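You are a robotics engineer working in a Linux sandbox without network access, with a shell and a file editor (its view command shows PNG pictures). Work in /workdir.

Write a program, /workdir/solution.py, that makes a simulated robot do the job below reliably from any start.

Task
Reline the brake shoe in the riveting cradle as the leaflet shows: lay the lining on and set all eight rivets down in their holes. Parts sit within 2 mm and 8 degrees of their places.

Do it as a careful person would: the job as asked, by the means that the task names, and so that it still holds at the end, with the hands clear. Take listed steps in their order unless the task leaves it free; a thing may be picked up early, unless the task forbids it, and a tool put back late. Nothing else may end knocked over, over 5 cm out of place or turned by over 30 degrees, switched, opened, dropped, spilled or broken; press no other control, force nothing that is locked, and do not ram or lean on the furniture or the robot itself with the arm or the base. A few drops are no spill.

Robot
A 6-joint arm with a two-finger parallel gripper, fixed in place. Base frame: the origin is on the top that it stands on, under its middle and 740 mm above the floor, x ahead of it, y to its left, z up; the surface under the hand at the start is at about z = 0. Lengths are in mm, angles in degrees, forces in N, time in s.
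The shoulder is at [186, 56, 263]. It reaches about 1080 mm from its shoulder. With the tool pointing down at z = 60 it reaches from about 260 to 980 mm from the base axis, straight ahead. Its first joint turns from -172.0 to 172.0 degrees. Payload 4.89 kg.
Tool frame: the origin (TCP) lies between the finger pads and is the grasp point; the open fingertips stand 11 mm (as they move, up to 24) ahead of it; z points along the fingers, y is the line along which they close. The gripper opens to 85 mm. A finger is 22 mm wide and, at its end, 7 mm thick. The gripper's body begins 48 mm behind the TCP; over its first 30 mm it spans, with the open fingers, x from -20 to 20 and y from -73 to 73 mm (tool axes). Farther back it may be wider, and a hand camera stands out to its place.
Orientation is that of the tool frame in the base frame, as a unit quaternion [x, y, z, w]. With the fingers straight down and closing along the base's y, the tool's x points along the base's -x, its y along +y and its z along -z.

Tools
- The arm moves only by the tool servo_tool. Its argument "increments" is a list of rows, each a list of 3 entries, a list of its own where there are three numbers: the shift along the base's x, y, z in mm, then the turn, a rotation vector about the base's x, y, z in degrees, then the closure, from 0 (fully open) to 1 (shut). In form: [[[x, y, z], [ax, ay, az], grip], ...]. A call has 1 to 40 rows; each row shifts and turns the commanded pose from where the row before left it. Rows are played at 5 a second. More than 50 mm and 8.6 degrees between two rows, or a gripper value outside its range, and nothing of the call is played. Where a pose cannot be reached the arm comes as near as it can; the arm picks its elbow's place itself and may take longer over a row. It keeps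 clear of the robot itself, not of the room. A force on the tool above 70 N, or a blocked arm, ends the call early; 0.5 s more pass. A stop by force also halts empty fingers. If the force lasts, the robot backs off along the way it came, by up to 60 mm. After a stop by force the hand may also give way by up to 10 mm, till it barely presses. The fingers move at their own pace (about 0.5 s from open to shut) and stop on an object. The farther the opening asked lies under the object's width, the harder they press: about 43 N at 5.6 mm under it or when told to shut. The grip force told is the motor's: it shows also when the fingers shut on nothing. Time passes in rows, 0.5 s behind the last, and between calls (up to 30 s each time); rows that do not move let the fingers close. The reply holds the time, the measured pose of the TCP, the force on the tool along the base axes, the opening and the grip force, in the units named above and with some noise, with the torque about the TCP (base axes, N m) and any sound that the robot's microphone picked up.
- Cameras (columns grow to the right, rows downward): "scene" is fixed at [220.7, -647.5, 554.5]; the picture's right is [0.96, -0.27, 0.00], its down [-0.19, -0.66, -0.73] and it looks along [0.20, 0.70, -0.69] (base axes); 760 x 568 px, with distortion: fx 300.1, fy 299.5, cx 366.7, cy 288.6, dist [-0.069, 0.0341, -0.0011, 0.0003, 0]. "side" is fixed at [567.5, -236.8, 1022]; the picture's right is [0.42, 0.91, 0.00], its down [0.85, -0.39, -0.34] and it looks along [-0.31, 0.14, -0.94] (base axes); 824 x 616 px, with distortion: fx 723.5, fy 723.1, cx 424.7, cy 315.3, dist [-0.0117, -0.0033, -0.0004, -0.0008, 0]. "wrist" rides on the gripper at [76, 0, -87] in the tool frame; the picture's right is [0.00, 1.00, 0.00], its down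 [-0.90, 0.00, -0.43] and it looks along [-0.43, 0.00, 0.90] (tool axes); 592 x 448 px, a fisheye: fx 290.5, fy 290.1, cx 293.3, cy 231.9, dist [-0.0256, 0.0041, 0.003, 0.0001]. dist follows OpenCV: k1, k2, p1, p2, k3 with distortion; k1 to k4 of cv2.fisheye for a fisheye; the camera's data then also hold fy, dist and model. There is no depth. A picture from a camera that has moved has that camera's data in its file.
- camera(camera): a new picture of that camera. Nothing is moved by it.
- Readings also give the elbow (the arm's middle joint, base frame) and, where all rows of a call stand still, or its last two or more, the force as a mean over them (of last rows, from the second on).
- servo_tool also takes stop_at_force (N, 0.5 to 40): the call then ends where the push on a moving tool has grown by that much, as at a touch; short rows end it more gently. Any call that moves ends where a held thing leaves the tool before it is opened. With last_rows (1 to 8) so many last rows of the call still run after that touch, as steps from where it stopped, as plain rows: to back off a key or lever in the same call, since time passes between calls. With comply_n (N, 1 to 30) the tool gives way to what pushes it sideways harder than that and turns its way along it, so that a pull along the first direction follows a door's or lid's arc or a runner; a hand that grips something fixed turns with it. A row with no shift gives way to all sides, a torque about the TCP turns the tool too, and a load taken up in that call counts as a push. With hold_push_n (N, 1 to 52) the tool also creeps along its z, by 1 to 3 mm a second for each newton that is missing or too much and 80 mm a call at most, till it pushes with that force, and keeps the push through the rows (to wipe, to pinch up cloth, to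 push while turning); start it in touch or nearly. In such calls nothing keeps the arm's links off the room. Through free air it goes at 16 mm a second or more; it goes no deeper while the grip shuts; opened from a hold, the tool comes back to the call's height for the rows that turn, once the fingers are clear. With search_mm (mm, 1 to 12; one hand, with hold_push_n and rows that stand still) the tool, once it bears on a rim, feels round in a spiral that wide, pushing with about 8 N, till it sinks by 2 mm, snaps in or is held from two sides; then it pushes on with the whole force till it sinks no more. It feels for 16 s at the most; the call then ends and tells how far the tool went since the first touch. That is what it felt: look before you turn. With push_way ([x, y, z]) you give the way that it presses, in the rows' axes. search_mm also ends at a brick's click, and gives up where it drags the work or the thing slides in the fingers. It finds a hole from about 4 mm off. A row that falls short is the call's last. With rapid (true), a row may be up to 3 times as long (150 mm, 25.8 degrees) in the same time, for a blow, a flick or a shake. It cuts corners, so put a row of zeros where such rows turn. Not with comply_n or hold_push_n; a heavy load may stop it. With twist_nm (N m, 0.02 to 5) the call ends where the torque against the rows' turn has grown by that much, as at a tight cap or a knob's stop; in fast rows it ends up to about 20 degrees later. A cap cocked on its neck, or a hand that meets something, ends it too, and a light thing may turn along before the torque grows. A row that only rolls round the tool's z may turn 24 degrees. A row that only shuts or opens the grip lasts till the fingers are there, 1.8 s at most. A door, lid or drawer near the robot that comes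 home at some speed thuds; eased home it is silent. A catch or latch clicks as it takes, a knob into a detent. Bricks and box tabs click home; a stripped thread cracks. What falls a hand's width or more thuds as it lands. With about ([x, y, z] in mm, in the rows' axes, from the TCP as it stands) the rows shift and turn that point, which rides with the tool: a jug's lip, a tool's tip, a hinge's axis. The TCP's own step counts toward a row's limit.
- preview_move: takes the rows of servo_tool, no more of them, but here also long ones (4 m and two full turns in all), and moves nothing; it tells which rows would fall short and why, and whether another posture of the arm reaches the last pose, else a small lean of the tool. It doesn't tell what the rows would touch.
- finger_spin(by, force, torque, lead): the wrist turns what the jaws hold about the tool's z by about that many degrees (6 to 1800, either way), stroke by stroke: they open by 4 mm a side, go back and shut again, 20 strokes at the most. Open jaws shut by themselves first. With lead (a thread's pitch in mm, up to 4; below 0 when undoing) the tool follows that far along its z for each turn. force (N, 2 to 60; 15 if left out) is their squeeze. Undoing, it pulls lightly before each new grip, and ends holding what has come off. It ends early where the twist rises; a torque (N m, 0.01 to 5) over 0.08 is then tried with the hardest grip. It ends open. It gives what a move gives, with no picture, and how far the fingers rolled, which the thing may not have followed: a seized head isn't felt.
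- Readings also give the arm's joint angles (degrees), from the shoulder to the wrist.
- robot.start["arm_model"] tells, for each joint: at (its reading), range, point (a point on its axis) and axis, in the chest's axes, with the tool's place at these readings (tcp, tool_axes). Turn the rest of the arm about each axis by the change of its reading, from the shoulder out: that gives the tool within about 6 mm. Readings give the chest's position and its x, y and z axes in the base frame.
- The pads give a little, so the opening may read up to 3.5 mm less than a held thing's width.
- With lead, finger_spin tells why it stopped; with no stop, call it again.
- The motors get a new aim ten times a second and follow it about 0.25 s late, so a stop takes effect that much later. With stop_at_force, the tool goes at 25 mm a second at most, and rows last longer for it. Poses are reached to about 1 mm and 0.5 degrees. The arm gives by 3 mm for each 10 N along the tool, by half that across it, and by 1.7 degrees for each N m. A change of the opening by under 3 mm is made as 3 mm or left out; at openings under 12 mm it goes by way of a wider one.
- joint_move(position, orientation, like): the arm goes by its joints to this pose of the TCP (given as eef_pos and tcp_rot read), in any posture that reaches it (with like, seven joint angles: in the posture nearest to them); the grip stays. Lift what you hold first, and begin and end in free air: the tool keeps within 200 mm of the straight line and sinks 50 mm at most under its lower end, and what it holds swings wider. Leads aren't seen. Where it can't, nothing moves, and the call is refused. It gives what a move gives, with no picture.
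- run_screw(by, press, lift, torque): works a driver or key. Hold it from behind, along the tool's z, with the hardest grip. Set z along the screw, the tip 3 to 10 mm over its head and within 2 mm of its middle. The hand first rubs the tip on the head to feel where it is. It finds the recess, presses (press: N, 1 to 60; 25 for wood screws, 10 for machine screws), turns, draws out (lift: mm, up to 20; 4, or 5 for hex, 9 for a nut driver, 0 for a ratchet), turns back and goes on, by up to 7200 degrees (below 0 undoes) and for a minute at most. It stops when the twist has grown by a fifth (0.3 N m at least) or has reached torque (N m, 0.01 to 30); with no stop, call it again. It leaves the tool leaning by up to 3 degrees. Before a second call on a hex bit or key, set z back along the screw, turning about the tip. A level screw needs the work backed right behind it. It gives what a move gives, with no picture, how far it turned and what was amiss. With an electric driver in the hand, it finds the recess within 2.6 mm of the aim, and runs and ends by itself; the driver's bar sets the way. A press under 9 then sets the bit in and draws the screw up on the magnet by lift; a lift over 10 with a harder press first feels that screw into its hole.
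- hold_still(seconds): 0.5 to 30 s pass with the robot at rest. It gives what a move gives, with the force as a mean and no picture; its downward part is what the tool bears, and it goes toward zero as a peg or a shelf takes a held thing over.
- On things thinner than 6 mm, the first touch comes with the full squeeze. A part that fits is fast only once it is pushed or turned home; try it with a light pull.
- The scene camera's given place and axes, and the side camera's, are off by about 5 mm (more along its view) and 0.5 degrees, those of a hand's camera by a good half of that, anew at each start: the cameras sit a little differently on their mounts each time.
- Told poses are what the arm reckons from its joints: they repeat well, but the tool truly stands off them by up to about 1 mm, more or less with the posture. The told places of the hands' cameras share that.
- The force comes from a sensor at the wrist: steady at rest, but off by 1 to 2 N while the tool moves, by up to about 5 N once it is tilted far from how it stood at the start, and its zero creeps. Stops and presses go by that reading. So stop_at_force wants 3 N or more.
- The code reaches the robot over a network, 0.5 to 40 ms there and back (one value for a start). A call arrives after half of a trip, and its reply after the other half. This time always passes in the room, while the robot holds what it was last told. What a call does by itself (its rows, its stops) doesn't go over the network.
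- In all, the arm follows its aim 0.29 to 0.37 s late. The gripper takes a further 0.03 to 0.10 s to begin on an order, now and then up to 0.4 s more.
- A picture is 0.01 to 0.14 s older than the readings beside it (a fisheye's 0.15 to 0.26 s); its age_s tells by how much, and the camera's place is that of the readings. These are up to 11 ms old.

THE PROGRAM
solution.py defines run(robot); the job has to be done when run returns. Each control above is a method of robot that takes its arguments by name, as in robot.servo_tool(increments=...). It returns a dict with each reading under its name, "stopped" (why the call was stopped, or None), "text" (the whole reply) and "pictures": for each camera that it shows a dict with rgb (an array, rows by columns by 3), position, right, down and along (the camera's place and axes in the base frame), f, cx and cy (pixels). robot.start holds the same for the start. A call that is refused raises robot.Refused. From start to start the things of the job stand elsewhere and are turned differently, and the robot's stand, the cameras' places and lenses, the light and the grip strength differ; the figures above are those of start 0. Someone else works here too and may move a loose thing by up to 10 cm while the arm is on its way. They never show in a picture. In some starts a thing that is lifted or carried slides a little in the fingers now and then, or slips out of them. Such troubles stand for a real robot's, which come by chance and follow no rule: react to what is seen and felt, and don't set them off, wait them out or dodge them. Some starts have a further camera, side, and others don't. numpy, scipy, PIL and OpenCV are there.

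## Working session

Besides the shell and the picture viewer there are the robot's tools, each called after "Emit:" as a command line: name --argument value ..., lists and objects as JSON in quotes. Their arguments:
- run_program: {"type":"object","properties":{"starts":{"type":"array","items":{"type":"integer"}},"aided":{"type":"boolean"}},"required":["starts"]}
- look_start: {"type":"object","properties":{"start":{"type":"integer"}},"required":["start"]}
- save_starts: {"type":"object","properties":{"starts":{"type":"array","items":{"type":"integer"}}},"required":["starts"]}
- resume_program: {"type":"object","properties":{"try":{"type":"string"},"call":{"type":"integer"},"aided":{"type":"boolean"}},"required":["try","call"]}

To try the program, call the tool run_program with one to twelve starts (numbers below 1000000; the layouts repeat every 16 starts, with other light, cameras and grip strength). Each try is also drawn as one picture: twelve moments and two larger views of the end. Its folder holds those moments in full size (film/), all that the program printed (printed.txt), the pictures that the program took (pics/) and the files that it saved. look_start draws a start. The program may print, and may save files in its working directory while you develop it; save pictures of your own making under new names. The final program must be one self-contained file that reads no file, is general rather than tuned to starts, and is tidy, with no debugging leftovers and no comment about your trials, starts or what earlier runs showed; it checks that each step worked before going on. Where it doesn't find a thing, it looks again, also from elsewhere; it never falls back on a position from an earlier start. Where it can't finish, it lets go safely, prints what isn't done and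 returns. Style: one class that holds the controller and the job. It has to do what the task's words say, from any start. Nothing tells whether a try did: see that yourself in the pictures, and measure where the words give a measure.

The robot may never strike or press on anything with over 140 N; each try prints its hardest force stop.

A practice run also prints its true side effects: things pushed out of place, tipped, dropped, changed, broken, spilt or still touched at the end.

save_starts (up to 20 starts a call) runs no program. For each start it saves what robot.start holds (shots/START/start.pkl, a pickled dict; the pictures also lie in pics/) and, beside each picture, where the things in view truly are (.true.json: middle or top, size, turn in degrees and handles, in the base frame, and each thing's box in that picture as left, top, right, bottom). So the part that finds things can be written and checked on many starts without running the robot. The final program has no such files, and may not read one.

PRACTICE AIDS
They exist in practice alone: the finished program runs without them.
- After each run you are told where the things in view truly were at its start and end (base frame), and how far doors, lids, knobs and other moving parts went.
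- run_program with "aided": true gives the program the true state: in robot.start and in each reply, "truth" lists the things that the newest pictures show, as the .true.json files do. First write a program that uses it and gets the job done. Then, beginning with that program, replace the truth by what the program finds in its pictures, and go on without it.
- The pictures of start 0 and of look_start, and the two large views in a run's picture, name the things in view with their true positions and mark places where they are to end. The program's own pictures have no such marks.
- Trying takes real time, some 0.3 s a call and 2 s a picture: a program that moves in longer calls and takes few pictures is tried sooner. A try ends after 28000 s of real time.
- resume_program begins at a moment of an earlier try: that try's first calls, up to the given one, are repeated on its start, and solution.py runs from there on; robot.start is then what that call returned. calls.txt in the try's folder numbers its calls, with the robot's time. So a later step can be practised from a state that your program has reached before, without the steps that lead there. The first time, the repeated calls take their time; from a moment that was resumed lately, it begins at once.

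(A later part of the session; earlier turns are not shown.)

```bash
cd /workdir && cat parts/e_rivets.py parts/f_grips.py parts/m_motion.py
```

```text
@dataclass(eq=False)
class Rivet:
    """A loose rivet: its pose, how clearly it was seen, and the hand's poses that missed it."""
    pose: np.ndarray
    score: float
    sure: bool = False
    misses: tuple = ()


def grid_of(pose, reach, cell):
    """The pose shifted over a level grid, the unshifted one first."""
    steps = sorted(np.arange(-reach, reach + cell / 2, cell), key=abs)
    poses = np.tile(pose, (len(steps) ** 2, 1, 1))
    poses[:, :2, 3] += list(product(steps, steps))
    return poses


def rivet_match(views, poses, layer="brass"):
    """How well the views show a rivet's silhouette with brass inside it, for each pose.

    The layer "shine" also takes anything white for brass; it serves where a rivet is expected.
    """
    inside = np.vstack([ring(4.5, -1, 6)[1:], [(0, 0, -1), (0, 0, -8), (0, 0, -13)]])
    edges, brass = [], []
    for view in views:
        pixels, normals = edge_pixels(view, rivet_outline, poses)
        edges.append((edge_strength(view, pixels, normals) * view.sample(view.free, pixels)).mean(1))
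        brass.append(view.sample(view.layers[layer], view.project(carry(poses, inside))).mean(1))
    return np.mean(edges, 0) * np.sqrt((np.mean(brass, 0) + np.max(brass, 0)) / 2)


def best_views(views, point, count=4):
    """The views that see a point most steeply and closely."""
    def remoteness(view):
        way = view.camera[:3, 3] - point
        return np.linalg.norm(way) / unit(way)[2] ** 2
    around = point + ring(10, count=4)
    return sorted((view for view in views if view.sees(around).all()), key=remoteness)[:count]


def rivet_near(views, point, grounds, reach=7.5):
    """The rivet that rests near a point at one of these heights, and how well it matches."""
    views = best_views(views, point)
    if not views:
        return None, 0.0
    standing, upside_down = shift(z=RIVET_LENGTH), turn(x=180)
    lying = [turn(z=yaw) @ shift(8, 0, LYING_HEIGHT) @ turn(y=LYING_TILT)
             for yaw in range(0, 360, 20)]
    results = []
    for rests in ([standing], [upside_down], lying):
        best, best_score = None, -1.0
        for rest, ground in product(rests, grounds):
            poses = grid_of(shift(*point[:2], ground) @ rest, reach, 1.5)
            scores = rivet_match(views, poses)
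            if scores.max() > best_score:
                best, best_score = poses[scores.argmax()], scores.max()
        best = settle_rivet(views, best)
        results.append((best, rivet_match(views, best[None])[0]))
        if results[-1][1] > CLEAR_RIVET:
            break
    return max(results, key=lambda result: result[1])


def fit_rivet(views, pose, axes, spread):
    """Fit a rivet that may be off by the spread along and about the axes of another frame."""
    frame = axes.copy()
    frame[:3, 3] = carry(pose, (0, 0, -HEAD_THICK / 2))
    rest = inverse(frame) @ pose

    def outline(eye):
        points, ways = rivet_outline(carry(inverse(rest), eye))
        return carry(rest, points), ways @ rest[:3, :3].T
    return fit([(view, outline) for view in views], frame, spread, (3, 2, 1.5))[0] @ rest


def settle_rivet(views, pose):
    """Fit a rivet that rests on something level."""
    return fit_rivet(views, pose, np.eye(4), (2, 2, 0, 0, 0, 0 if abs(pose[2, 2]) > 0.9 else 8))


def rivet_anyhow(views, point):
    """The rivet whose bulk is at a point, whichever way it leans, and how well it matches."""
    moves, found = np.array(list(product((0, -2, 2, -4, 4), repeat=3))), []
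    for slant in range(0, 181, 20):
        for yaw in np.linspace(0, 360, 1 + int(17 * np.sin(np.radians(slant))), endpoint=False):
            poses = np.tile(turn(z=yaw) @ turn(y=slant) @ shift(z=5), (len(moves), 1, 1))
            poses[:, :3, 3] += point + moves
            scores = rivet_match(views, poses)
            found.append((scores.max(), poses[scores.argmax()]))
    poses = [fit_rivet(views, pose, pose, (2, 2, 2, 10, 10, 0))
             for _, pose in sorted(found, key=lambda result: -result[0])[:6]]
    return max(((pose, rivet_match(views, pose[None])[0]) for pose in poses),
               key=lambda result: result[1])


def brass_spots(views, centre, reach, cell=2.0):
    """Places on the bench where the views show a spot of brass."""
    steps = np.arange(-reach, reach, cell)
    grid = np.dstack(np.meshgrid(steps, steps, indexing="ij")) + centre[:2]
    spots = np.zeros(grid.shape[:2])
    for height in (LYING_HEIGHT, RIVET_LENGTH, BOARD_TOP + RIVET_LENGTH):
        brass = np.nan_to_num(top_down(views, "brass", grid, height))
        spot = ndimage.gaussian_filter(brass, 3 / cell) - ndimage.gaussian_filter(brass, 10 / cell)
        np.maximum(spots, spot, out=spots)
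    peaks = (spots > 0.17) & (spots == ndimage.maximum_filter(spots, int(14 / cell)))
    return [np.r_[place, BOARD_TOP] for place in grid[peaks]]


def brass_bulks(views, centre, reach, cell=2.5):
    """Points in the room at which at least two of the views show brass."""
    steps = np.arange(-reach, reach, cell)
    grid = np.stack(np.meshgrid(centre[0] + steps, centre[1] + steps, np.arange(0, 135, cell)), -1)
    brass = []
    for view in views:
        pixels = view.project(grid)
        brass.append(view.sample(view.layers["brass"], pixels) * view.sample(view.free, pixels))
    brass = np.sort(brass, 0)
    bulk = ndimage.gaussian_filter((brass[-2] + brass[-3:].min(0)) / 2, 3 / cell)
    peaks = (bulk > 0.3) & (bulk == ndimage.maximum_filter(bulk, int(14 / cell)))
    return grid[peaks][np.argsort(-bulk[peaks])]


def without_rivet(views, pose):
    """Copies of the views in which the brass of this rivet is wiped out."""
    views = [copy(view) for view in views]
    for view in views:
        view.layers = {"brass": view.layers["brass"].copy()}
        hull = cv2.convexHull(edge_pixels(view, rivet_outline, pose[None])[0][0].astype(np.int32))
        cv2.fillConvexPoly(view.layers["brass"], hull, 0)
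        cv2.polylines(view.layers["brass"], [hull], True, 0, 3)
    return views


def sift_rivets(views, found):
    """The true ones of these (pose, score), the clearest first; no brass serves two of them."""
    rivets = []
    for pose, _ in sorted(found, key=lambda result: -result[1]):
        seeing = [] if pose is None else best_views(views, pose[:3, 3])
        score = rivet_match(seeing, pose[None])[0] if seeing else 0.0
        if score > LEAST_RIVET:
            rivets.append(Rivet(pose, score))
            views = without_rivet(views, pose)
    return rivets


def held_rivet(view, expected):
    """The pose in the tool frame of a rivet between the pads, and how well it matches.

    A view can't tell a slide along its line of sight, so only slides across that are tried.
    """
    head = carry(expected, (0, 0, -HEAD_THICK / 2))
    across = unit(np.cross((0, 1, 0), head - view.mount[:3, 3]) + (1, 0, 0))
    slides = sorted(np.arange(-10, 10.1, 0.5), key=abs)
    best, best_score = None, -1.0
    for tilt, roll in product((0, -6, 6, -12, 12, -20, 20, -30, 30), (0, -5, 5, -10, 10)):
        rest = shift(*head) @ turn(roll, tilt) @ shift(*-head) @ expected
        poses = view.hand @ np.array([shift(*slide * across) @ rest for slide in slides])
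        scores = rivet_match([view], poses, "shine") - np.abs(slides) / 100 - np.hypot(tilt, roll) / 300
        if scores.max() > best_score:
            best, best_score = poses[scores.argmax()], scores.max()
    axes = view.hand @ turn(y=-np.degrees(np.arcsin(across[2])))
    best = fit_rivet([view], best, axes, (1, 0.3, 0, 2, 3, 2))
    return inverse(view.hand) @ best, rivet_match([view], best[None], "shine")[0]


def hole_shows(view, hole):
    """What a slanting view shows in a hole: "seated", "empty" or "other"; None if it can't tell.

    A seated head lies below the lining's face, so that the hole's far wall shows beyond it.
    """
    eye = carry(inverse(hole), view.camera[:3, 3])
    slant = np.hypot(*eye[:2]) / max(eye[2], 1)
    if not 0.33 < slant < 1.2 or np.linalg.norm(eye) > 280:
        return None
    sunk, far = np.array([SEAT_DEPTH * slant, 0, 0]), slice(8, 17)
    zones = (ring(3.5, 0, 8) + sunk / 2, ring(HEAD_RADIUS - 2)[far] + sunk,
             ring(HEAD_RADIUS + 0.1)[far] + sunk / 2, ring(COUNTERBORE + 2.3))
    pixels = [view.project(carry(hole @ turn(z=heading(eye)), zone)) for zone in zones]
    shown = [view.sample(view.free, zone) > 0.5 for zone in pixels]
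    if np.mean(np.concatenate(shown[:3])) < 0.85 or shown[3].mean() < 0.5:
        return None
    colour = np.dstack([view.layers["yellow"], view.layers["green"]])
    middle, edge, wall, around = (view.sample(colour, zone[ok]) for zone, ok in zip(
        pixels, (shown[0], shown[1] & shown[2], shown[1] & shown[2], shown[3])))
    plain = np.median(around, 0)
    head = np.mean((middle[:, 0] > plain[0] + 0.3) | (middle[:, 1] > max(plain[1] + 0.1, 5.4)))
    sunken = np.mean((wall < edge - 0.17).any(1))
    beside = np.mean(around[:, 0] > plain[0] + 0.3)
    hole_shows.last = slant, head, sunken, beside
    if beside > 0.1:
        return "other"
    return "seated" if head > 0.85 and sunken > 0.5 else "empty" if head < 0.6 else "other"


# ---------------------------------------------------------------- ways to hold the parts

@dataclass
class Held:
    """A part in the hand: its pose in the tool frame and its width between the pads."""
    pose: np.ndarray
    width: float

    def spheres(self):
        if self.width < 2 * LINING_HALF_WIDTH:
            return np.c_[carry(self.pose, [(0, 0, -17), (0, 0, -2)]), (6, 8)]
        return np.array([[*carry(self.pose @ on_arch(LINING_RADIUS, angle, side), (0, 0, -6)), 10]
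                         for angle in range(-30, 31, 6) for side in (-20, 20)])


def rivet_hold(tilt):
    """A rivet in the tool frame, held by its head and tilted so much about the closing line.

    The head sits near the pads' leading edge or corner, so that most of the shank sticks out.
    """
    slope = max(abs(np.tan(np.radians(tilt))), 1e-3)
    from_tip, from_edge = min(3.3 + slope / 2, 4.3), min(3.3 + 0.5 / slope, PAD_HALF_WIDTH)
    across = -np.sign(tilt) * (PAD_HALF_WIDTH - from_edge)
    return (shift(across, 0, fingertip(2 * HEAD_RADIUS) - from_tip) @ turn(y=180.0 - tilt)
            @ shift(z=HEAD_THICK / 2))


def shank_hold(tilt):
    """A rivet in the tool frame, held by its shank with the head clear of the pads."""
    return shift(6, 0, fingertip(2 * SHANK_RADIUS) - 3.5) @ turn(y=180.0 - tilt) @ shift(z=15)


def rivet_holds(tilt):
    """The ways to take a rivet that leans so much; those by the shank only serve to move it."""
    if tilt < 25:
        return [Held(rivet_hold(angle), 2 * HEAD_RADIUS) for angle in (0, 10, -10, 20, -20, 30)]
    holds = [Held(rivet_hold(tilt + lean), 2 * HEAD_RADIUS) for lean in (-30, -20, -10, -4, 0, 6)]
    if tilt > 60:
        holds += [Held(shank_hold(tilt + lean), 2 * SHANK_RADIUS)
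                  for lean in ((-35, -25) if tilt > 125 else (-12, 0, 12))]
    return holds + [Held(turn(z=180) @ held.pose, held.width) for held in holds]


def lining_hold(tilt):
    """The lining in the tool frame, held across its crown with the fingertips clear of the shoe."""
    reach = LINING_THICK - 2 - PAD_HALF_WIDTH * abs(np.sin(np.radians(tilt)))
    return shift(z=fingertip(2 * LINING_HALF_WIDTH)) @ turn(y=180.0 - tilt) @ shift(z=reach)


def lean_of(poses):
    """How far the tool is from pointing straight down."""
    return np.degrees(np.arccos(np.clip(-poses[..., 2, 2], -1, 1)))


# ---------------------------------------------------------------- the job

class Reliner:
    """The controller, what it knows of the bench, and the job."""

    def __init__(self, robot):
        self.robot = robot
        self.reading = robot.start
        self.aim = self.pose()
        self.opening = FULL_OPENING
        self.held = None
        self.told_mount = inverse(self.aim) @ camera_pose(robot.start["pictures"]["wrist"])
        self.mount = self.told_mount
        self.cradle = self.lining = self.leaflet = self.depot = None
        self.boards = []
        self.rivets = []
        self.doubts = []
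        self.surveys = 0
        self.lining_laid = False
        self.seated = [False] * len(HOLES)

    # ------------------------------------------------------------ moving

    def pose(self):
        pose = shift(*self.reading["eef_pos"])
        pose[:3, :3] = Rotation.from_quat(self.reading["tcp_rot"]).as_matrix()
        return pose

    def flipped(self):
        return self.reading["joint angles"][5] < 0

    def joints(self):
        return joints_of(self.aim[None], self.flipped())[0]

    def lag(self):
        """What has to be added to an aim nearby for the hand to get there."""
        return self.aim @ inverse(self.pose())

    def rows(self, poses):
        grip = float(np.clip(1 - self.opening / FULL_OPENING, 0, 1))
        steps = map(difference, [self.aim, *poses[:-1]], poses)
        return [[move.tolist(), spin.tolist(), grip] for move, spin in steps]

    def play(self, poses, rest=1, **guard):
        """Run through the poses, a row each. Tell whether a touch ended a guarded move."""
        poses = list(poses) + [poses[-1]] * rest
        for first in range(0, len(poses), 40):
            part = poses[first:first + 40]
            try:
                self.reading = self.robot.servo_tool(increments=self.rows(part), **guard)
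            except self.robot.Refused as refusal:
                raise Trouble(f"a move was refused: {refusal}") from refusal
            move, spin = map(np.linalg.norm, difference(part[-1], self.pose()))
            stopped, astray = self.reading["stopped"], move > 6 or spin > 3
            short = "out of reach" in self.reading["text"]
            self.aim = self.pose() if stopped or astray or short else part[-1]
            if self.held and abs(self.reading["opening"] - self.held.width) > 4:
                self.doubts.append(self.aim[:3, 3])
                self.held = None
                raise Trouble("a part slipped out of the fingers")
            if stopped and guard:
                return True
            if stopped or astray or short and (spin > 1.2 or guard and move > 1.5):
                raise Trouble(stopped or "the arm fell short of its aim")
        return False

    def line(self, goal, step=15.0, **guard):
        return self.play(between(self.aim, goal, step, 6.0), **guard)

    def grip(self, opening):
        self.opening = opening
        self.play([self.aim], rest=3)
        return self.reading["opening"]

    def let_go(self, opening, way):
        self.held = None
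        self.grip(opening)
        self.line(shift(*way * 32) @ self.aim, 8)

    def solids(self):
        """Everything known to stand on the bench."""
        solids = [part for rivet in self.rivets for part in rivet_solids(rivet.pose)]
        solids += [part for board in self.boards for part in board_solids(*board)]
        if self.cradle is not None:
            solids += cradle_solids(self.cradle)
        if self.lining is not None:
            solids += arch_solids(self.lining, LINING_RADIUS)
        if self.leaflet is not None:
            return solids + leaflet_solids(self.leaflet)
        return solids + [upright_solid(np.eye(4), (-900, 900), (-900, 900), UNKNOWN_HEIGHT)]

    def distance(self, points):
        """How far points are from the bench and its things."""
        distance = points[..., 2].copy()
        for obstacle in self.solids():
            np.minimum(distance, solid_distance(points, obstacle), out=distance)
        return distance

    def room(self, poses, spheres):
        """For each pose, the least distance of the spheres from the bench and its things."""
        points = carry(poses.reshape(-1, 4, 4), spheres[:, :3])
        return (self.distance(points) - spheres[:, 3]).min(1).reshape(poses.shape[:-2])

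    def bulk(self):
        """The hand and what it holds, as spheres."""
        if self.held:
            return np.vstack([hand_spheres(self.held.width), self.held.spheres()])
        return np.vstack([hand_spheres(self.reading["opening"]), hand_spheres(self.opening)])

    def effort(self, ways):
        """A cost for each run of poses, with the wrist plain and flipped.

        Far from here, leaning or cramped costs more, and so does flipping with a part in the hand.
        """
        costs = []
        for flipped in (False, True):
            joints = joints_of(ways.reshape(-1, 4, 4), flipped)
            body = body_room(joints, hand_spheres(30)).reshape(ways.shape[:2]).min(1)
            cost = (np.abs(joints[::ways.shape[1]] - self.joints()).max(1) / 60
                    + lean_of(ways[:, 0]) / 5 + np.maximum(15 - body, 0) / 4
                    + 3 * np.maximum(-body, 0) + (flipped != self.flipped()) * (10 if self.held else 1))
            costs.append(np.where(body > -8, cost, np.inf))
        return np.array(costs)

    def in_reach(self, poses):
        """Ask the robot whether it can run through these poses."""
        try:
            reply = self.robot.preview_move(increments=self.rows(poses))
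        except self.robot.Refused:
            return False
        return "fall short" not in reply["text"]

    def route(self, goal, beyond=()):
        """Poses to a posture, and on through those beyond, clear of everything; or None."""
        start, spheres = self.joints(), self.bulk()

        def rooms(joints):
            poses, _, wrists, _ = arm_of(np.array(joints))
            room = min(self.room(poses, spheres).min(), self.distance(wrists).min() - 60)
            return np.array([room, body_room(np.array(joints), spheres).min()])

        @cache
        def free(here, there):
            return (rooms(sweep(here, there, 3)) >= least).all()

        def length(stops):
            return np.linalg.norm(np.diff(arm_of(np.array(stops))[0][:, :3, 3], axis=0), axis=1).sum()

        least = np.minimum(rooms([start, goal]) - 2, (15.0, 0.0))
        if rooms([goal])[0] < 0:
            return None
        outs, backs = perches(start), perches(goal)
        paths = [[outs[0], out, back, backs[0], *map(tuple, beyond)] for out in outs for back in backs]
        for stops in sorted(paths, key=length):
            legs = [leg for leg in pairwise(stops) if leg[0] != leg[1]]
            if all(free(*leg) for leg in legs[::-1]):
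                postures = [posture for leg in legs for posture in (*sweep(*leg), leg[1])]
                return arm_of(np.array(postures or [goal]))[0]
        return None

    def flip(self):
        """Turn the wrist over, well above the bench; tell whether there was room for that."""
        now = self.joints()
        for swing in sorted(range(-60, 61, 15), key=abs):
            stops = np.c_[[now[0] + swing] * 2, WRIST_FLIP, [np.clip(now[5], -120, 120)] * 2]
            first, last = stops[::-1] if self.flipped() else stops
            roomy = self.room(arm_of(sweep(first, last))[0], self.bulk()).min() > 45
            if roomy and (poses := self.route(first, [last])) is not None:
                note("flip")
                self.play(poses)
                return True
        return False

    def travel(self, ways, costs=0.0):
        """Go to the start of the cheapest run of poses that the arm can do; give its number."""
        ways = np.array(ways)
        starts = np.array([joints_of(ways[:, 0], flipped) for flipped in (False, True)])
        costs = costs + np.zeros((2, len(ways)))
        for _ in range(14):
            totals = costs + self.effort(ways)
            choice = np.unravel_index(totals.argmin(), totals.shape)
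            if not np.isfinite(totals[choice]):
                break
            if choice[0] != self.flipped():
                if not self.flip():
                    costs[choice[0]] = np.inf
                continue
            poses = self.route(starts[choice])
            if poses is not None:
                few = poses[::-(len(poses) // 30 + 1)][::-1]
                if self.in_reach([*few, *ways[choice[1], 1:]]):
                    self.cost = totals[choice]
                    self.play(poses)
                    return choice[1]
            note("way refused", poses is None, starts[choice], totals[choice])
            costs[np.abs(starts - starts[choice]).max(2) < 20] += 1.5
            costs[choice] = np.inf
        raise Trouble("the arm finds no free way")
```

```bash
cd /workdir && cat parts/n_look.py debug_tail.py rv.py summ.py ed.py
```

```text
    # ------------------------------------------------------------ looking

    def look(self):
        picture = self.robot.camera(camera="wrist")["pictures"]["wrist"]
        hand = camera_pose(picture) @ inverse(self.told_mount)
        return View(picture, hand, self.mount, self.reading["opening"])

    def look_at(self, target, eyes, yaw=None):
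        """A view of the target from one of these places, the earlier ones preferred."""
        outward = unit((target - SHOULDER) * (1, 1, 0))
        places = [(rank + out / 15 + up / 15, eye + out * outward + up * UP)
                  for rank, eye in enumerate(eyes) for out, up in ((0, 0), (40, 0), (80, 30))]
        turns = [hand_pose((0, 0, 0), spin + (yaw or 0), lean)
                 for spin in range(0, 360, 20) for lean in (0, 12, 24, -12, -24)]
        poses, costs = [], []
        for (cost, eye), pose in product(places, turns):
            sight = unit(target - eye) @ pose[:3, :3]
            aside = np.degrees(np.arccos(np.clip(sight @ BEST_SIGHT, -1, 1)))
            if aside < 22:
                poses.append(shift(*eye - pose[:3, :3] @ self.mount[:3, 3]) @ pose)
                askew = 0 if yaw is None else abs(wrap(heading(-pose[:3, 0]) - yaw)) / 5
                costs.append(cost + aside / 8 + askew)
        poses = np.array(poses)
        costs = np.where(self.room(poses, self.bulk()) > 15, costs, np.inf)
        self.travel(poses[:, None], costs)
        return self.look()

    def look_down(self, places, height, openings=()):
        """Views from above these places of the cradle's frame; those out of reach are left out."""
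        views, yaw = [], heading(self.cradle[:3, 1])
        for index, (along, across) in enumerate(places):
            eye = carry(self.cradle, (along, across, height - SHOE_CROWN))
            target = carry(self.cradle, (along, across + height / 8, -SHOE_CROWN))
            if openings:
                self.opening = openings[index]
            with suppress(Trouble):
                views.append(self.look_at(target, [eye], yaw))
        return views

    def look_around(self, point, distance, count=2):
        """Views of a point from well-separated directions."""
        views = []
        for _ in range(count):
            ways = [(turn(z=spin) @ turn(y=slant))[:3, 2]
                    for slant in (20, 35) for spin in range(0, 360, 60)] + [UP]
            ways = [way for way in ways if all(
                way @ unit(view.camera[:3, 3] - point) < 0.88 for view in views)]
            ways.sort(key=lambda way: -way @ unit(carry(self.aim, self.mount[:3, 3]) - point))
            with suppress(Trouble):
                views.append(self.look_at(point, [point + distance * way for way in ways]))
        return views

    def calibrate(self, views):
        """Find how the camera sits on the hand from where the views show the finger pads."""
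        sights = []
        for view in map(copy, views):
            view.hand, view.free = np.eye(4), view.lens
            sights.append((view, pad_outline(view.opening)))
        error = best_nudge(sights[-3:], np.eye(4), (9, 9, 9, 0, 0, 0), 1.0)
        error, support = fit(sights, error, (3, 3, 3, 0.2, 0.2, 0.2))
        note("pads", support, error[:3, 3])
        if support < 0.4:
            raise Trouble("the finger pads are not made out")
        self.mount = inverse(error) @ self.mount
        for view in views:
            view.remount(self.mount)

    def find_cradle(self):
        """Look from high up, from one side after another, till the cradle shows."""
        views = []
        for bearing in (0, 35, -35, 70, -70):
            pose = turn(z=bearing) @ hand_pose((400, 0, 380), 0)
            with suppress(Trouble):
                self.travel([[pose]], [[0.0], [np.inf]])
                views.append(self.look())
                cradle, match = locate(views, cradle_pattern(), np.array([250.0, 0.0]), 520)
                note("cradle", match)
                if match > 0.7:
                    if cradle[:2, 1] @ (cradle[:2, 3] - SHOULDER[:2]) < 0:
                        cradle = cradle @ turn(z=180)
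                    self.cradle = cradle @ shift(z=SHOE_CROWN)
                    return views
        raise Trouble("the cradle is not found")

    def fit_cradle(self, views, span):
        """Place the cradle anew, taking it to be off by so many mm at most."""
        sights = [(view, cradle_outline(not self.lining_laid)) for view in views]
        guess = best_nudge(sights, self.cradle, (span, span, 0, 0, 0, span / 2), 1.5)
        cradle, support = fit(sights, guess, (2, 2, 1, 0, 0, 1))
        note("cradle fit", support, cradle[:3, 3], heading(cradle[:3, 0]))
        if support < 0.4:
            raise Trouble("the cradle is not made out")
        self.cradle = cradle

    def map_bench(self, views):
        """Place the leaflet and the boards."""
        centre = self.cradle[:3, 3]
        leaflet, match = locate(views, leaflet_pattern(), centre, 350, 360)
        note("leaflet", match)
        if match < 0.6:
            raise Trouble("the leaflet is not found")
        self.leaflet, self.boards = leaflet, []
        for half, bushes in ((RIVET_BOARD_HALF, BUSHES), (LINING_BOARD_HALF, ())):
            board, match = locate(views, board_pattern(half, bushes), centre, 420,
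                                  360 if bushes else 180, [known[0] for known in self.boards])
            outline = rigid_outline(rectangle(*half, BOARD_TOP))
            board, support = fit([(view, outline) for view in best_views(views, board[:3, 3], 3)],
                                 board, (4, 4, 0, 0, 0, 3), (6, 4, 3, 2))
            note("board", match, support, board[:2, 3])
            if match > 0.6:
                self.boards.append((board, half, bushes))

    def grounds_at(self, point):
        """The heights of what a rivet can rest on near this place."""
        tops = [(board, half, BOARD_TOP) for board, half, _ in self.boards]
        tops.append((self.cradle, CRADLE_BASE[:2], CRADLE_BASE[2]))
        for pose, half, top in tops:
            beyond = (np.abs(carry(inverse(pose), point)[:2]) - half).max()
            if beyond < 10:
                return [top] if beyond < -10 else [0.0, top]
        return [0.0]

    def note_rivets(self, views, centre, reach, close):
        """Replace what is known of the loose rivets in a square by what the views show there.

        Close views also show rivets that lean on something or lie on the cradle.
        """
        def inside(point):
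            return np.abs(point[:2] - centre[:2]).max() < reach and best_views(views, point)

        def on_bench(point):
            along, across, _ = carry(inverse(self.leaflet), point)
            in_cradle = np.abs(carry(inverse(self.cradle), point)[:2]) < (108, 33)
            return across < (-3 if abs(along) < LEAFLET_HALF[0] else 190) and not in_cradle.all()

        for index in np.flatnonzero(self.seated):
            views = without_rivet(views, self.hole(index) @ shift(z=-2))
        found = [rivet_near(views, spot, self.grounds_at(spot))
                 for spot in filter(on_bench, brass_spots(views, centre, reach))]
        if close and len(views) > 1:
            rest = views
            for rivet in sift_rivets(views, found):
                rest = without_rivet(rest, rivet.pose) if rivet.score > 0.6 else rest
            points = [point for point in brass_bulks(rest, centre, reach)
                      if -3 < self.distance(point[None])[0] < 22 and len(best_views(rest, point)) > 1]
            found += [rivet_anyhow(best_views(rest, point), point) for point in points[:3]]
        found = sift_rivets(views, found)
        for new in found:
            new.sure = close or new.score > 0.6 and new.pose[2, 2] > 0.9
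            for old in self.rivets:
                if np.linalg.norm(old.pose[:3, 3] - new.pose[:3, 3]) < 5:
                    new.misses = old.misses
        self.rivets = found + [old for old in self.rivets if not inside(old.pose[:3, 3]) and all(
            np.linalg.norm(old.pose[:3, 3] - new.pose[:3, 3]) > 12 for new in found)]
        note("rivets", [(round(r.score, 2), r.pose[:3, 3].round().astype(int).tolist(),
                         round(r.pose[2, 2], 1)) for r in found])

    def survey_rivets(self):
        """Search the bench for loose rivets; each further search looks from other places."""
        self.opening = FULL_OPENING
        near, far = ((-85, 10), (20, -110), (-130, 60))[self.surveys % 3]
        alongs = np.array([-290, -150, -30, 90, 200, 300, 400]) - 35 * (self.surveys % 3)
        self.surveys += 1
        views = self.look_down(list(zip(alongs, cycle((near, far)))), 290)
        if len(views) < 3:
            raise Trouble("the bench cannot be looked over")
        self.map_bench(views)
        self.note_rivets(views, self.cradle[:3, 3], 540, False)

    def search_near(self, point):
        """Look closely round a place, and note the rivets that are loose or seated there."""
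        along, across, _ = np.abs(carry(inverse(self.cradle), point))
        on_cradle = along < 115 and across < 45
        self.opening = FULL_OPENING
        views = self.look_around(np.r_[point[:2], 90 if on_cradle else 15], 210, 3)
        if along < 200 and across < 130:
            for index in range(len(HOLES)):
                state = self.hole_state(index, views)
                self.seated[index] = state == "seated" if state else self.seated[index]
        self.note_rivets(views, point, 130, True)


import pickle as _pickle, time as _time, traceback as _tb
_LOG=open('notes.txt','w'); _REP=open('replies.txt','w'); _VIEWS=[]; _ME=[]; _N=[0]
def _f(x):
    if isinstance(x,np.ndarray): return '['+' '.join('%.1f'%v for v in x.ravel())+']'
    if isinstance(x,(float,np.floating)): return '%.2f'%x
    if isinstance(x,(list,tuple)): return '('+' '.join(_f(v) for v in x)+')'
    return str(x)
def note(*a):
    print('%.0fs c%d #%d'%(_ME[0].reading['time_s'],_N[0],len(_VIEWS)-1),*map(_f,a),file=_LOG,flush=True)
class _Spy:
    def __init__(self,robot): self._r=robot; self.start=robot.start; self.Refused=robot.Refused
    def __getattr__(self,name):
        fn=getattr(self._r,name)
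        def call(**k):
            _N[0]+=1
            try: r=fn(**k)
            except self._r.Refused as e:
                print('c%d'%_N[0],name,'REFUSED',e,file=_REP,flush=True); raise
            rows=k.get('increments',[])
            print('c%d'%_N[0],name,len(rows),_f(np.sum([x[0] for x in rows],0)) if rows else '',{a:b for a,b in k.items() if a!='increments'},'|',r['text'].replace('\n',' ; ')[:900],file=_REP,flush=True)
            if name=='camera':
                picture=r['pictures']['wrist']; me=_ME[0]
                _VIEWS.append((picture,camera_pose(picture)@inverse(me.told_mount),me.reading['opening'],me.reading['time_s'],r.get('truth')))
            return r
        return call
_play=Reliner.play
def _play2(self,*a,**k):
    try: return _play(self,*a,**k)
    finally:
        if self.reading['stopped']: note('stopped:',self.reading['stopped'][:70],'| open',self.reading['opening'],'at',self.reading['eef_pos'])
Reliner.play=_play2
_tinit=Trouble.__init__
def _tinit2(self,*a): _tinit(self,*a); note('TROUBLE',*a)
Trouble.__init__=_tinit2
def run(robot):
    me=Reliner(_Spy(robot)); _ME.append(me)
    try: me.run()
    except Exception: note(_tb.format_exc()); print(_tb.format_exc()[-600:])
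    finally:
        note('cpu',_time.process_time())
        _pickle.dump((_VIEWS,me.mount,me.cradle,me.lining,me.leaflet,me.boards),open('views.pkl','wb'))
def note_truth(view,expected,seen):
    T=_VIEWS[-1][4]
    if T:
        t=min([t for t in T if t['name'].endswith('rivet')],key=lambda t:np.linalg.norm(np.array(t['centre'])-view.hand[:3,3]))
        c=carry(inverse(view.hand),t['centre']); note('   true slide',c-carry(expected,(0,0,-10.5)),'err',carry(seen,(0,0,-10.5))-c)
"""helpers to inspect a run's views"""
import pickle,glob,sys,numpy as np,cv2
from dev import *
def load(run):
    d=sorted(glob.glob('/workdir/runs/%03d_*'%run if isinstance(run,int) else '/workdir/runs/'+run))
    d=d[0]
    V,mount,cradle,lining,leaflet,boards=pickle.load(open(d+'/views.pkl','rb'))
    vs=[]
    for p,h,o,t,tr in V:
        v=View(p,h,mount,o); v.rgb=p['rgb']; v.t=t; v.truth=tr; vs.append(v)
    return vs,dict(mount=mount,cradle=cradle,lining=lining,leaflet=leaflet,boards=boards)
def crop(v,point,r=60,K=4,draws=(),label=None):
    im=big(v,K)
    for px,col in draws: draw(im,px,col,K)
    c=v.project(np.array(point,float)).round().astype(int)
    im=cv2.copyMakeBorder(im,r*K*2,r*K*2,r*K*2,r*K*2,cv2.BORDER_CONSTANT)
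    c=np.clip(c,[-r,-r],[592+r,448+r])
    im=im[(c[1]+r)*K:(c[1]+3*r)*K,(c[0]+r)*K:(c[0]+3*r)*K].copy()
    if label: cv2.putText(im,str(label),(5,20),0,.6,(0,255,0),2)
    return im
def sheet(ims,cols=3,f='v/a.png'):
    while len(ims)%cols: ims=ims+[np.zeros_like(ims[0])]
    cv2.imwrite(f,np.vstack([np.hstack(ims[i:i+cols]) for i in range(0,len(ims),cols)]))
import sys,glob,re
for d in sorted(glob.glob('/workdir/runs/%03d_*'%int(sys.argv[1])),key=lambda d:int(d.split('start')[1])):
    L=open(d+'/notes.txt').read().split('\n'); out=[]; pushes=[]
    for l in L:
        m=re.match(r'(\d+)s c(\d+) #(-?\d+) (.*)',l)
        if not m: continue
        t,c,v,s=m.groups(); w=s.split()
        if w[0]=='push': out.append(('' if w[1]=='0' else ',')+'%.1f'%float(w[3]))
        elif w[0]=='set': out.append(f' s{w[1]}d{float(w[3]):.0f}:')
        elif w[0]=='in': out.append(' L:')
        elif w[0]=='held' and (float(w[1])<.35 or max(abs(float(x)) for x in re.search(r'\[(.*?)\]',s)[1].split())>1.5): out.append(f' [#{v} held {w[1]} '+''.join(re.findall(r'\[.*?\]',s)[:2])+']')
        elif w[0]=='TROUBLE': out.append(f' <c{c}#{v} {" ".join(w[1:])[:42]}>')
        elif w[0]=='press': out.append(f' PRESS{float(w[3]):.1f}')
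        elif w[0]=='aside': out.append(' ASIDE')
        elif w[0]=='seat' and w[1]=='again': out.append(f' again#{v}:{w[3]}')
        elif w[0]=='flip': out.append(' f')
        elif w[0]=='way': out.append('r')
        elif w[0]=='lining' and w[1]=='off' and not any('off' in o for o in out): out.append(' off'+re.search(r'\[.*?\]',s)[0])
        elif w[0]=='Traceback': out.append(' CRASH')
        elif w[0]=='cpu': out.append(f' | {t}s cpu{float(w[1]):.0f}')
    print(d.split('_')[-1],''.join(out)[:int(sys.argv[2]) if len(sys.argv)>2 else 900])
def sub(f,a,b,n=1):
    f='/workdir/parts/'+f if '/' not in f else f
    s=open(f).read(); assert s.count(a)>=1,(f,a); open(f,'w').write(s.replace(a,b) if n==0 else s.replace(a,b,n))
def cut(f,a,b,new):
    f='/workdir/parts/'+f if '/' not in f else f
    s=open(f).read(); i=s.index(a); j=s.index(b,i) if b else len(s); open(f,'w').write(s[:i]+new+s[j:])
```

```bash
cd /workdir && for s in 0 1 2 3 4 5 6 7 8 9 10 11; do echo "== $s"; awk '/ set 0 /{exit} /in hand|lag|push|lining off|TROUBLE|cradle fit/{print}' runs/019_start$s/notes.txt | cut -c1-110 | head -12; done
```

```text
== 0
14s c13 #3 cradle fit 0.79 [310.9 -74.4 97.7] -90.00
20s c16 #4 cradle fit 0.83 [310.8 -74.8 98.4] -90.05
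37s c26 #6 in hand [0.6 0.0 0.7] [0.2 -0.2 -0.1]
39s c27 #6 lag [-0.5 0.1 -0.1] [-0.1 -0.1 -0.2]
41s c28 #6 push 0 left 1.43 (0.20 0.70 5.10) False
50s c36 #8 lining off [0.3 -0.1 0.5] [-0.0 0.3 -0.1]
== 1
13s c13 #3 cradle fit 0.73 [308.5 -25.0 98.1] -89.92
19s c16 #4 cradle fit 0.79 [309.2 -25.0 98.1] -89.93
45s c28 #6 in hand [-0.8 -0.1 0.9] [-0.5 0.4 0.0]
47s c29 #6 lag [-0.3 -0.2 0.1] [0.1 0.0 0.2]
49s c30 #6 push 0 left 1.03 (0.70 1.90 -0.20) False
59s c38 #8 lining off [-0.4 0.5 -0.4] [-0.0 0.7 0.2]
== 2
14s c13 #3 cradle fit 0.73 [310.2 -74.4 97.5] -89.78
20s c16 #4 cradle fit 0.72 [310.0 -74.9 98.1] -89.87
39s c26 #6 in hand [0.4 -0.1 0.8] [0.0 0.2 -0.1]
40s c27 #6 lag [-0.4 0.6 -0.9] [0.1 0.0 0.2]
43s c28 #6 push 0 left 6.88 (-0.10 -0.20 -2.60) True
46s c30 #6 push 1 left 7.58 (-0.20 -0.30 -2.60) True
49s c32 #6 push 2 left 7.18 (0.00 -0.30 -2.70) True
52s c34 #6 push 3 left 7.28 (1.40 0.30 -2.80) True
56s c36 #6 push 4 left 6.18 (0.90 -0.50 -2.90) True
57s c37 #6 TROUBLE a part does not go into its place
60s c41 #7 in hand [0.2 0.0 -0.0] [-0.1 -1.7 0.1]
62s c42 #7 lag [0.5 -0.5 -0.4] [0.4 -0.1 0.0]
== 3
12s c13 #3 cradle fit 0.61 [308.2 24.4 97.0] -89.84
17s c16 #4 cradle fit 0.73 [308.4 24.6 97.2] -89.89
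42s c28 #6 in hand [-0.2 -0.0 3.0] [-0.0 0.6 0.1]
44s c29 #6 lag [-0.9 -0.3 0.3] [0.1 0.0 0.0]
46s c30 #6 push 0 left 7.48 (0.10 2.70 0.10) True
49s c32 #6 push 1 left 9.78 (0.30 -0.80 -2.20) True
51s c34 #6 push 2 left 16.18 (2.20 -0.60 -2.60) True
54s c36 #6 push 3 left 17.08 (2.80 -0.50 -0.80) True
57s c38 #6 push 4 left 16.18 (0.90 -0.30 -1.80) True
59s c39 #6 TROUBLE a part does not go into its place
60s c42 #7 in hand [0.3 0.0 -0.1] [0.2 -2.8 -0.1]
62s c43 #7 lag [-0.6 -0.2 -0.6] [-0.0 0.3 -0.6]
== 4
12s c13 #3 cradle fit 0.75 [309.9 25.2 98.1] -89.89
18s c16 #4 cradle fit 0.82 [309.5 24.9 98.3] -89.85
43s c28 #6 in hand [-0.4 -0.0 0.9] [0.1 0.3 -0.1]
44s c29 #6 lag [-0.1 0.3 -0.2] [-0.1 0.1 -0.3]
46s c30 #6 push 0 left 6.36 (-0.70 2.30 -1.40) True
50s c32 #6 push 1 left 7.06 (0.00 3.30 -0.30) True
53s c34 #6 push 2 left 7.46 (0.30 3.10 -0.80) True
56s c36 #6 push 3 left 6.86 (0.20 2.80 -0.60) True
59s c38 #6 push 4 left 7.56 (0.40 1.60 -1.80) True
60s c39 #6 TROUBLE a part does not go into its place
63s c43 #7 in hand [0.4 -0.0 -0.0] [-0.2 -3.0 -0.0]
65s c44 #7 lag [0.6 0.5 -0.1] [0.2 0.0 0.5]
== 5
15s c13 #3 cradle fit 0.73 [309.3 -74.6 97.3] -89.73
21s c16 #4 cradle fit 0.76 [308.6 -74.7 97.4] -89.92
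40s c26 #6 in hand [0.1 -0.1 0.1] [-0.1 0.2 -0.1]
41s c27 #6 lag [-0.2 0.7 -0.2] [-0.2 0.1 -0.2]
44s c28 #6 push 0 left 7.15 (0.60 -0.40 -2.00) True
47s c30 #6 push 1 left 8.25 (0.40 -0.40 -2.00) True
50s c32 #6 push 2 left 9.15 (2.80 -0.10 -1.40) True
54s c34 #6 push 3 left 7.05 (3.80 2.00 -1.10) True
57s c36 #6 push 4 left 9.15 (1.90 -0.40 -1.70) True
58s c37 #6 TROUBLE a part does not go into its place
61s c41 #7 in hand [0.3 -0.0 -0.0] [-0.1 -2.7 -0.1]
63s c42 #7 lag [0.4 -0.1 0.4] [-0.0 -0.6 0.6]
== 6
13s c13 #3 cradle fit 0.78 [308.7 -75.3 97.3] -89.90
19s c16 #4 cradle fit 0.81 [308.5 -74.5 98.2] -89.96
37s c26 #6 in hand [-1.7 0.0 0.3] [0.5 -0.0 -0.3]
39s c27 #6 lag [-0.2 0.9 -0.4] [-0.2 0.2 0.3]
41s c28 #6 push 0 left 6.40 (1.40 3.00 -0.60) True
44s c30 #6 push 1 left 6.80 (0.00 0.50 -1.70) True
47s c32 #6 push 2 left 8.60 (3.60 -0.40 -1.80) True
51s c34 #6 push 3 left 7.30 (4.20 0.20 -1.80) True
54s c36 #6 push 4 left 10.70 (3.60 -0.50 -1.60) True
55s c37 #6 TROUBLE a part does not go into its place
58s c41 #7 in hand [0.3 0.0 -0.0] [-0.2 -3.6 0.4]
60s c42 #7 lag [0.9 0.2 0.3] [-0.4 -0.2 -0.9]
== 7
13s c13 #3 cradle fit 0.70 [309.3 25.1 98.1] -90.00
19s c16 #4 cradle fit 0.75 [309.4 25.0 98.6] -90.03
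44s c28 #6 in hand [-0.7 0.0 0.2] [-0.2 0.4 -0.2]
46s c29 #6 lag [1.4 0.7 -0.1] [-0.0 -0.2 0.1]
48s c30 #6 push 0 left 5.43 (0.10 -0.50 -2.20) True
52s c32 #6 push 1 left 0.83 (-2.60 -0.70 0.80) False
62s c40 #8 lining off [1.1 0.5 -0.2] [-0.2 0.5 0.0]
== 8
14s c13 #3 cradle fit 0.58 [309.5 -73.7 96.5] -89.89
20s c16 #4 cradle fit 0.73 [309.6 -74.7 98.1] -89.86
38s c26 #6 in hand [-0.9 0.0 0.1] [-0.2 0.0 0.0]
40s c27 #6 lag [1.3 0.7 0.4] [0.0 0.1 0.1]
42s c28 #6 push 0 left 6.19 (-0.30 -0.30 -2.00) True
46s c30 #6 push 1 left 1.19 (-2.60 0.90 7.00) False
55s c38 #8 lining off [1.3 0.8 0.2] [-0.4 0.5 0.0]
== 9
14s c13 #3 cradle fit 0.75 [310.1 -74.6 97.7] -89.92
20s c16 #4 cradle fit 0.79 [309.9 -75.1 98.0] -89.93
38s c26 #6 in hand [0.1 0.0 -0.4] [-0.1 0.1 -0.1]
40s c27 #6 lag [0.0 0.9 -0.6] [-0.1 0.2 -0.0]
42s c28 #6 push 0 left 7.35 (0.00 3.80 -0.80) True
45s c30 #6 push 1 left 7.45 (-0.90 0.00 -3.20) True
48s c32 #6 push 2 left 7.05 (-0.40 0.40 -1.60) True
51s c34 #6 push 3 left 7.35 (-0.20 0.20 -2.60) True
54s c36 #6 push 4 left 7.45 (-0.10 0.40 -2.40) True
55s c37 #6 TROUBLE a part does not go into its place
58s c41 #7 in hand [0.4 -0.0 -0.3] [0.2 -2.8 0.1]
60s c42 #7 lag [0.3 0.5 -0.1] [0.1 -0.0 -0.0]
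== 10
14s c13 #3 cradle fit 0.82 [309.0 -75.6 97.7] -89.95
20s c16 #4 cradle fit 0.84 [309.6 -75.5 98.2] -89.93
38s c26 #6 in hand [0.6 -0.1 1.0] [0.0 0.6 -0.1]
40s c27 #6 lag [0.4 -0.5 -0.4] [-0.2 -0.0 0.1]
42s c28 #6 push 0 left 7.11 (0.60 -0.20 -1.80) True
45s c30 #6 push 1 left 9.21 (0.20 0.20 -1.40) True
48s c32 #6 push 2 left 8.51 (0.20 3.00 -0.50) True
51s c34 #6 push 3 left 9.21 (0.10 -0.10 -2.00) True
54s c36 #6 push 4 left 8.21 (-0.10 0.10 -1.30) True
56s c37 #6 TROUBLE a part does not go into its place
59s c41 #7 in hand [0.4 -0.0 -0.2] [0.0 -3.1 0.0]
60s c42 #7 lag [0.5 1.0 -0.5] [0.6 0.3 -0.0]
== 11
13s c13 #3 cradle fit 0.67 [270.8 165.3 98.1] -45.07
19s c16 #4 cradle fit 0.74 [271.3 165.3 98.0] -45.11
35s c26 #6 in hand [-0.0 0.1 0.1] [0.1 0.1 0.0]
36s c27 #6 lag [0.3 -0.8 -0.8] [-0.1 -0.0 -0.1]
39s c28 #6 push 0 left 5.85 (0.10 0.20 -2.50) True
43s c30 #6 push 1 left 1.55 (0.40 0.30 -2.10) True
57s c38 #8 TROUBLE the lining does not lie on the shoe
84s c56 #14 TROUBLE the lining is not found
106s c74 #20 TROUBLE the lining is not found
130s c92 #26 TROUBLE the lining is not found
153s c110 #32 TROUBLE the lining is not found
176s c128 #38 TROUBLE the lining is not found
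```

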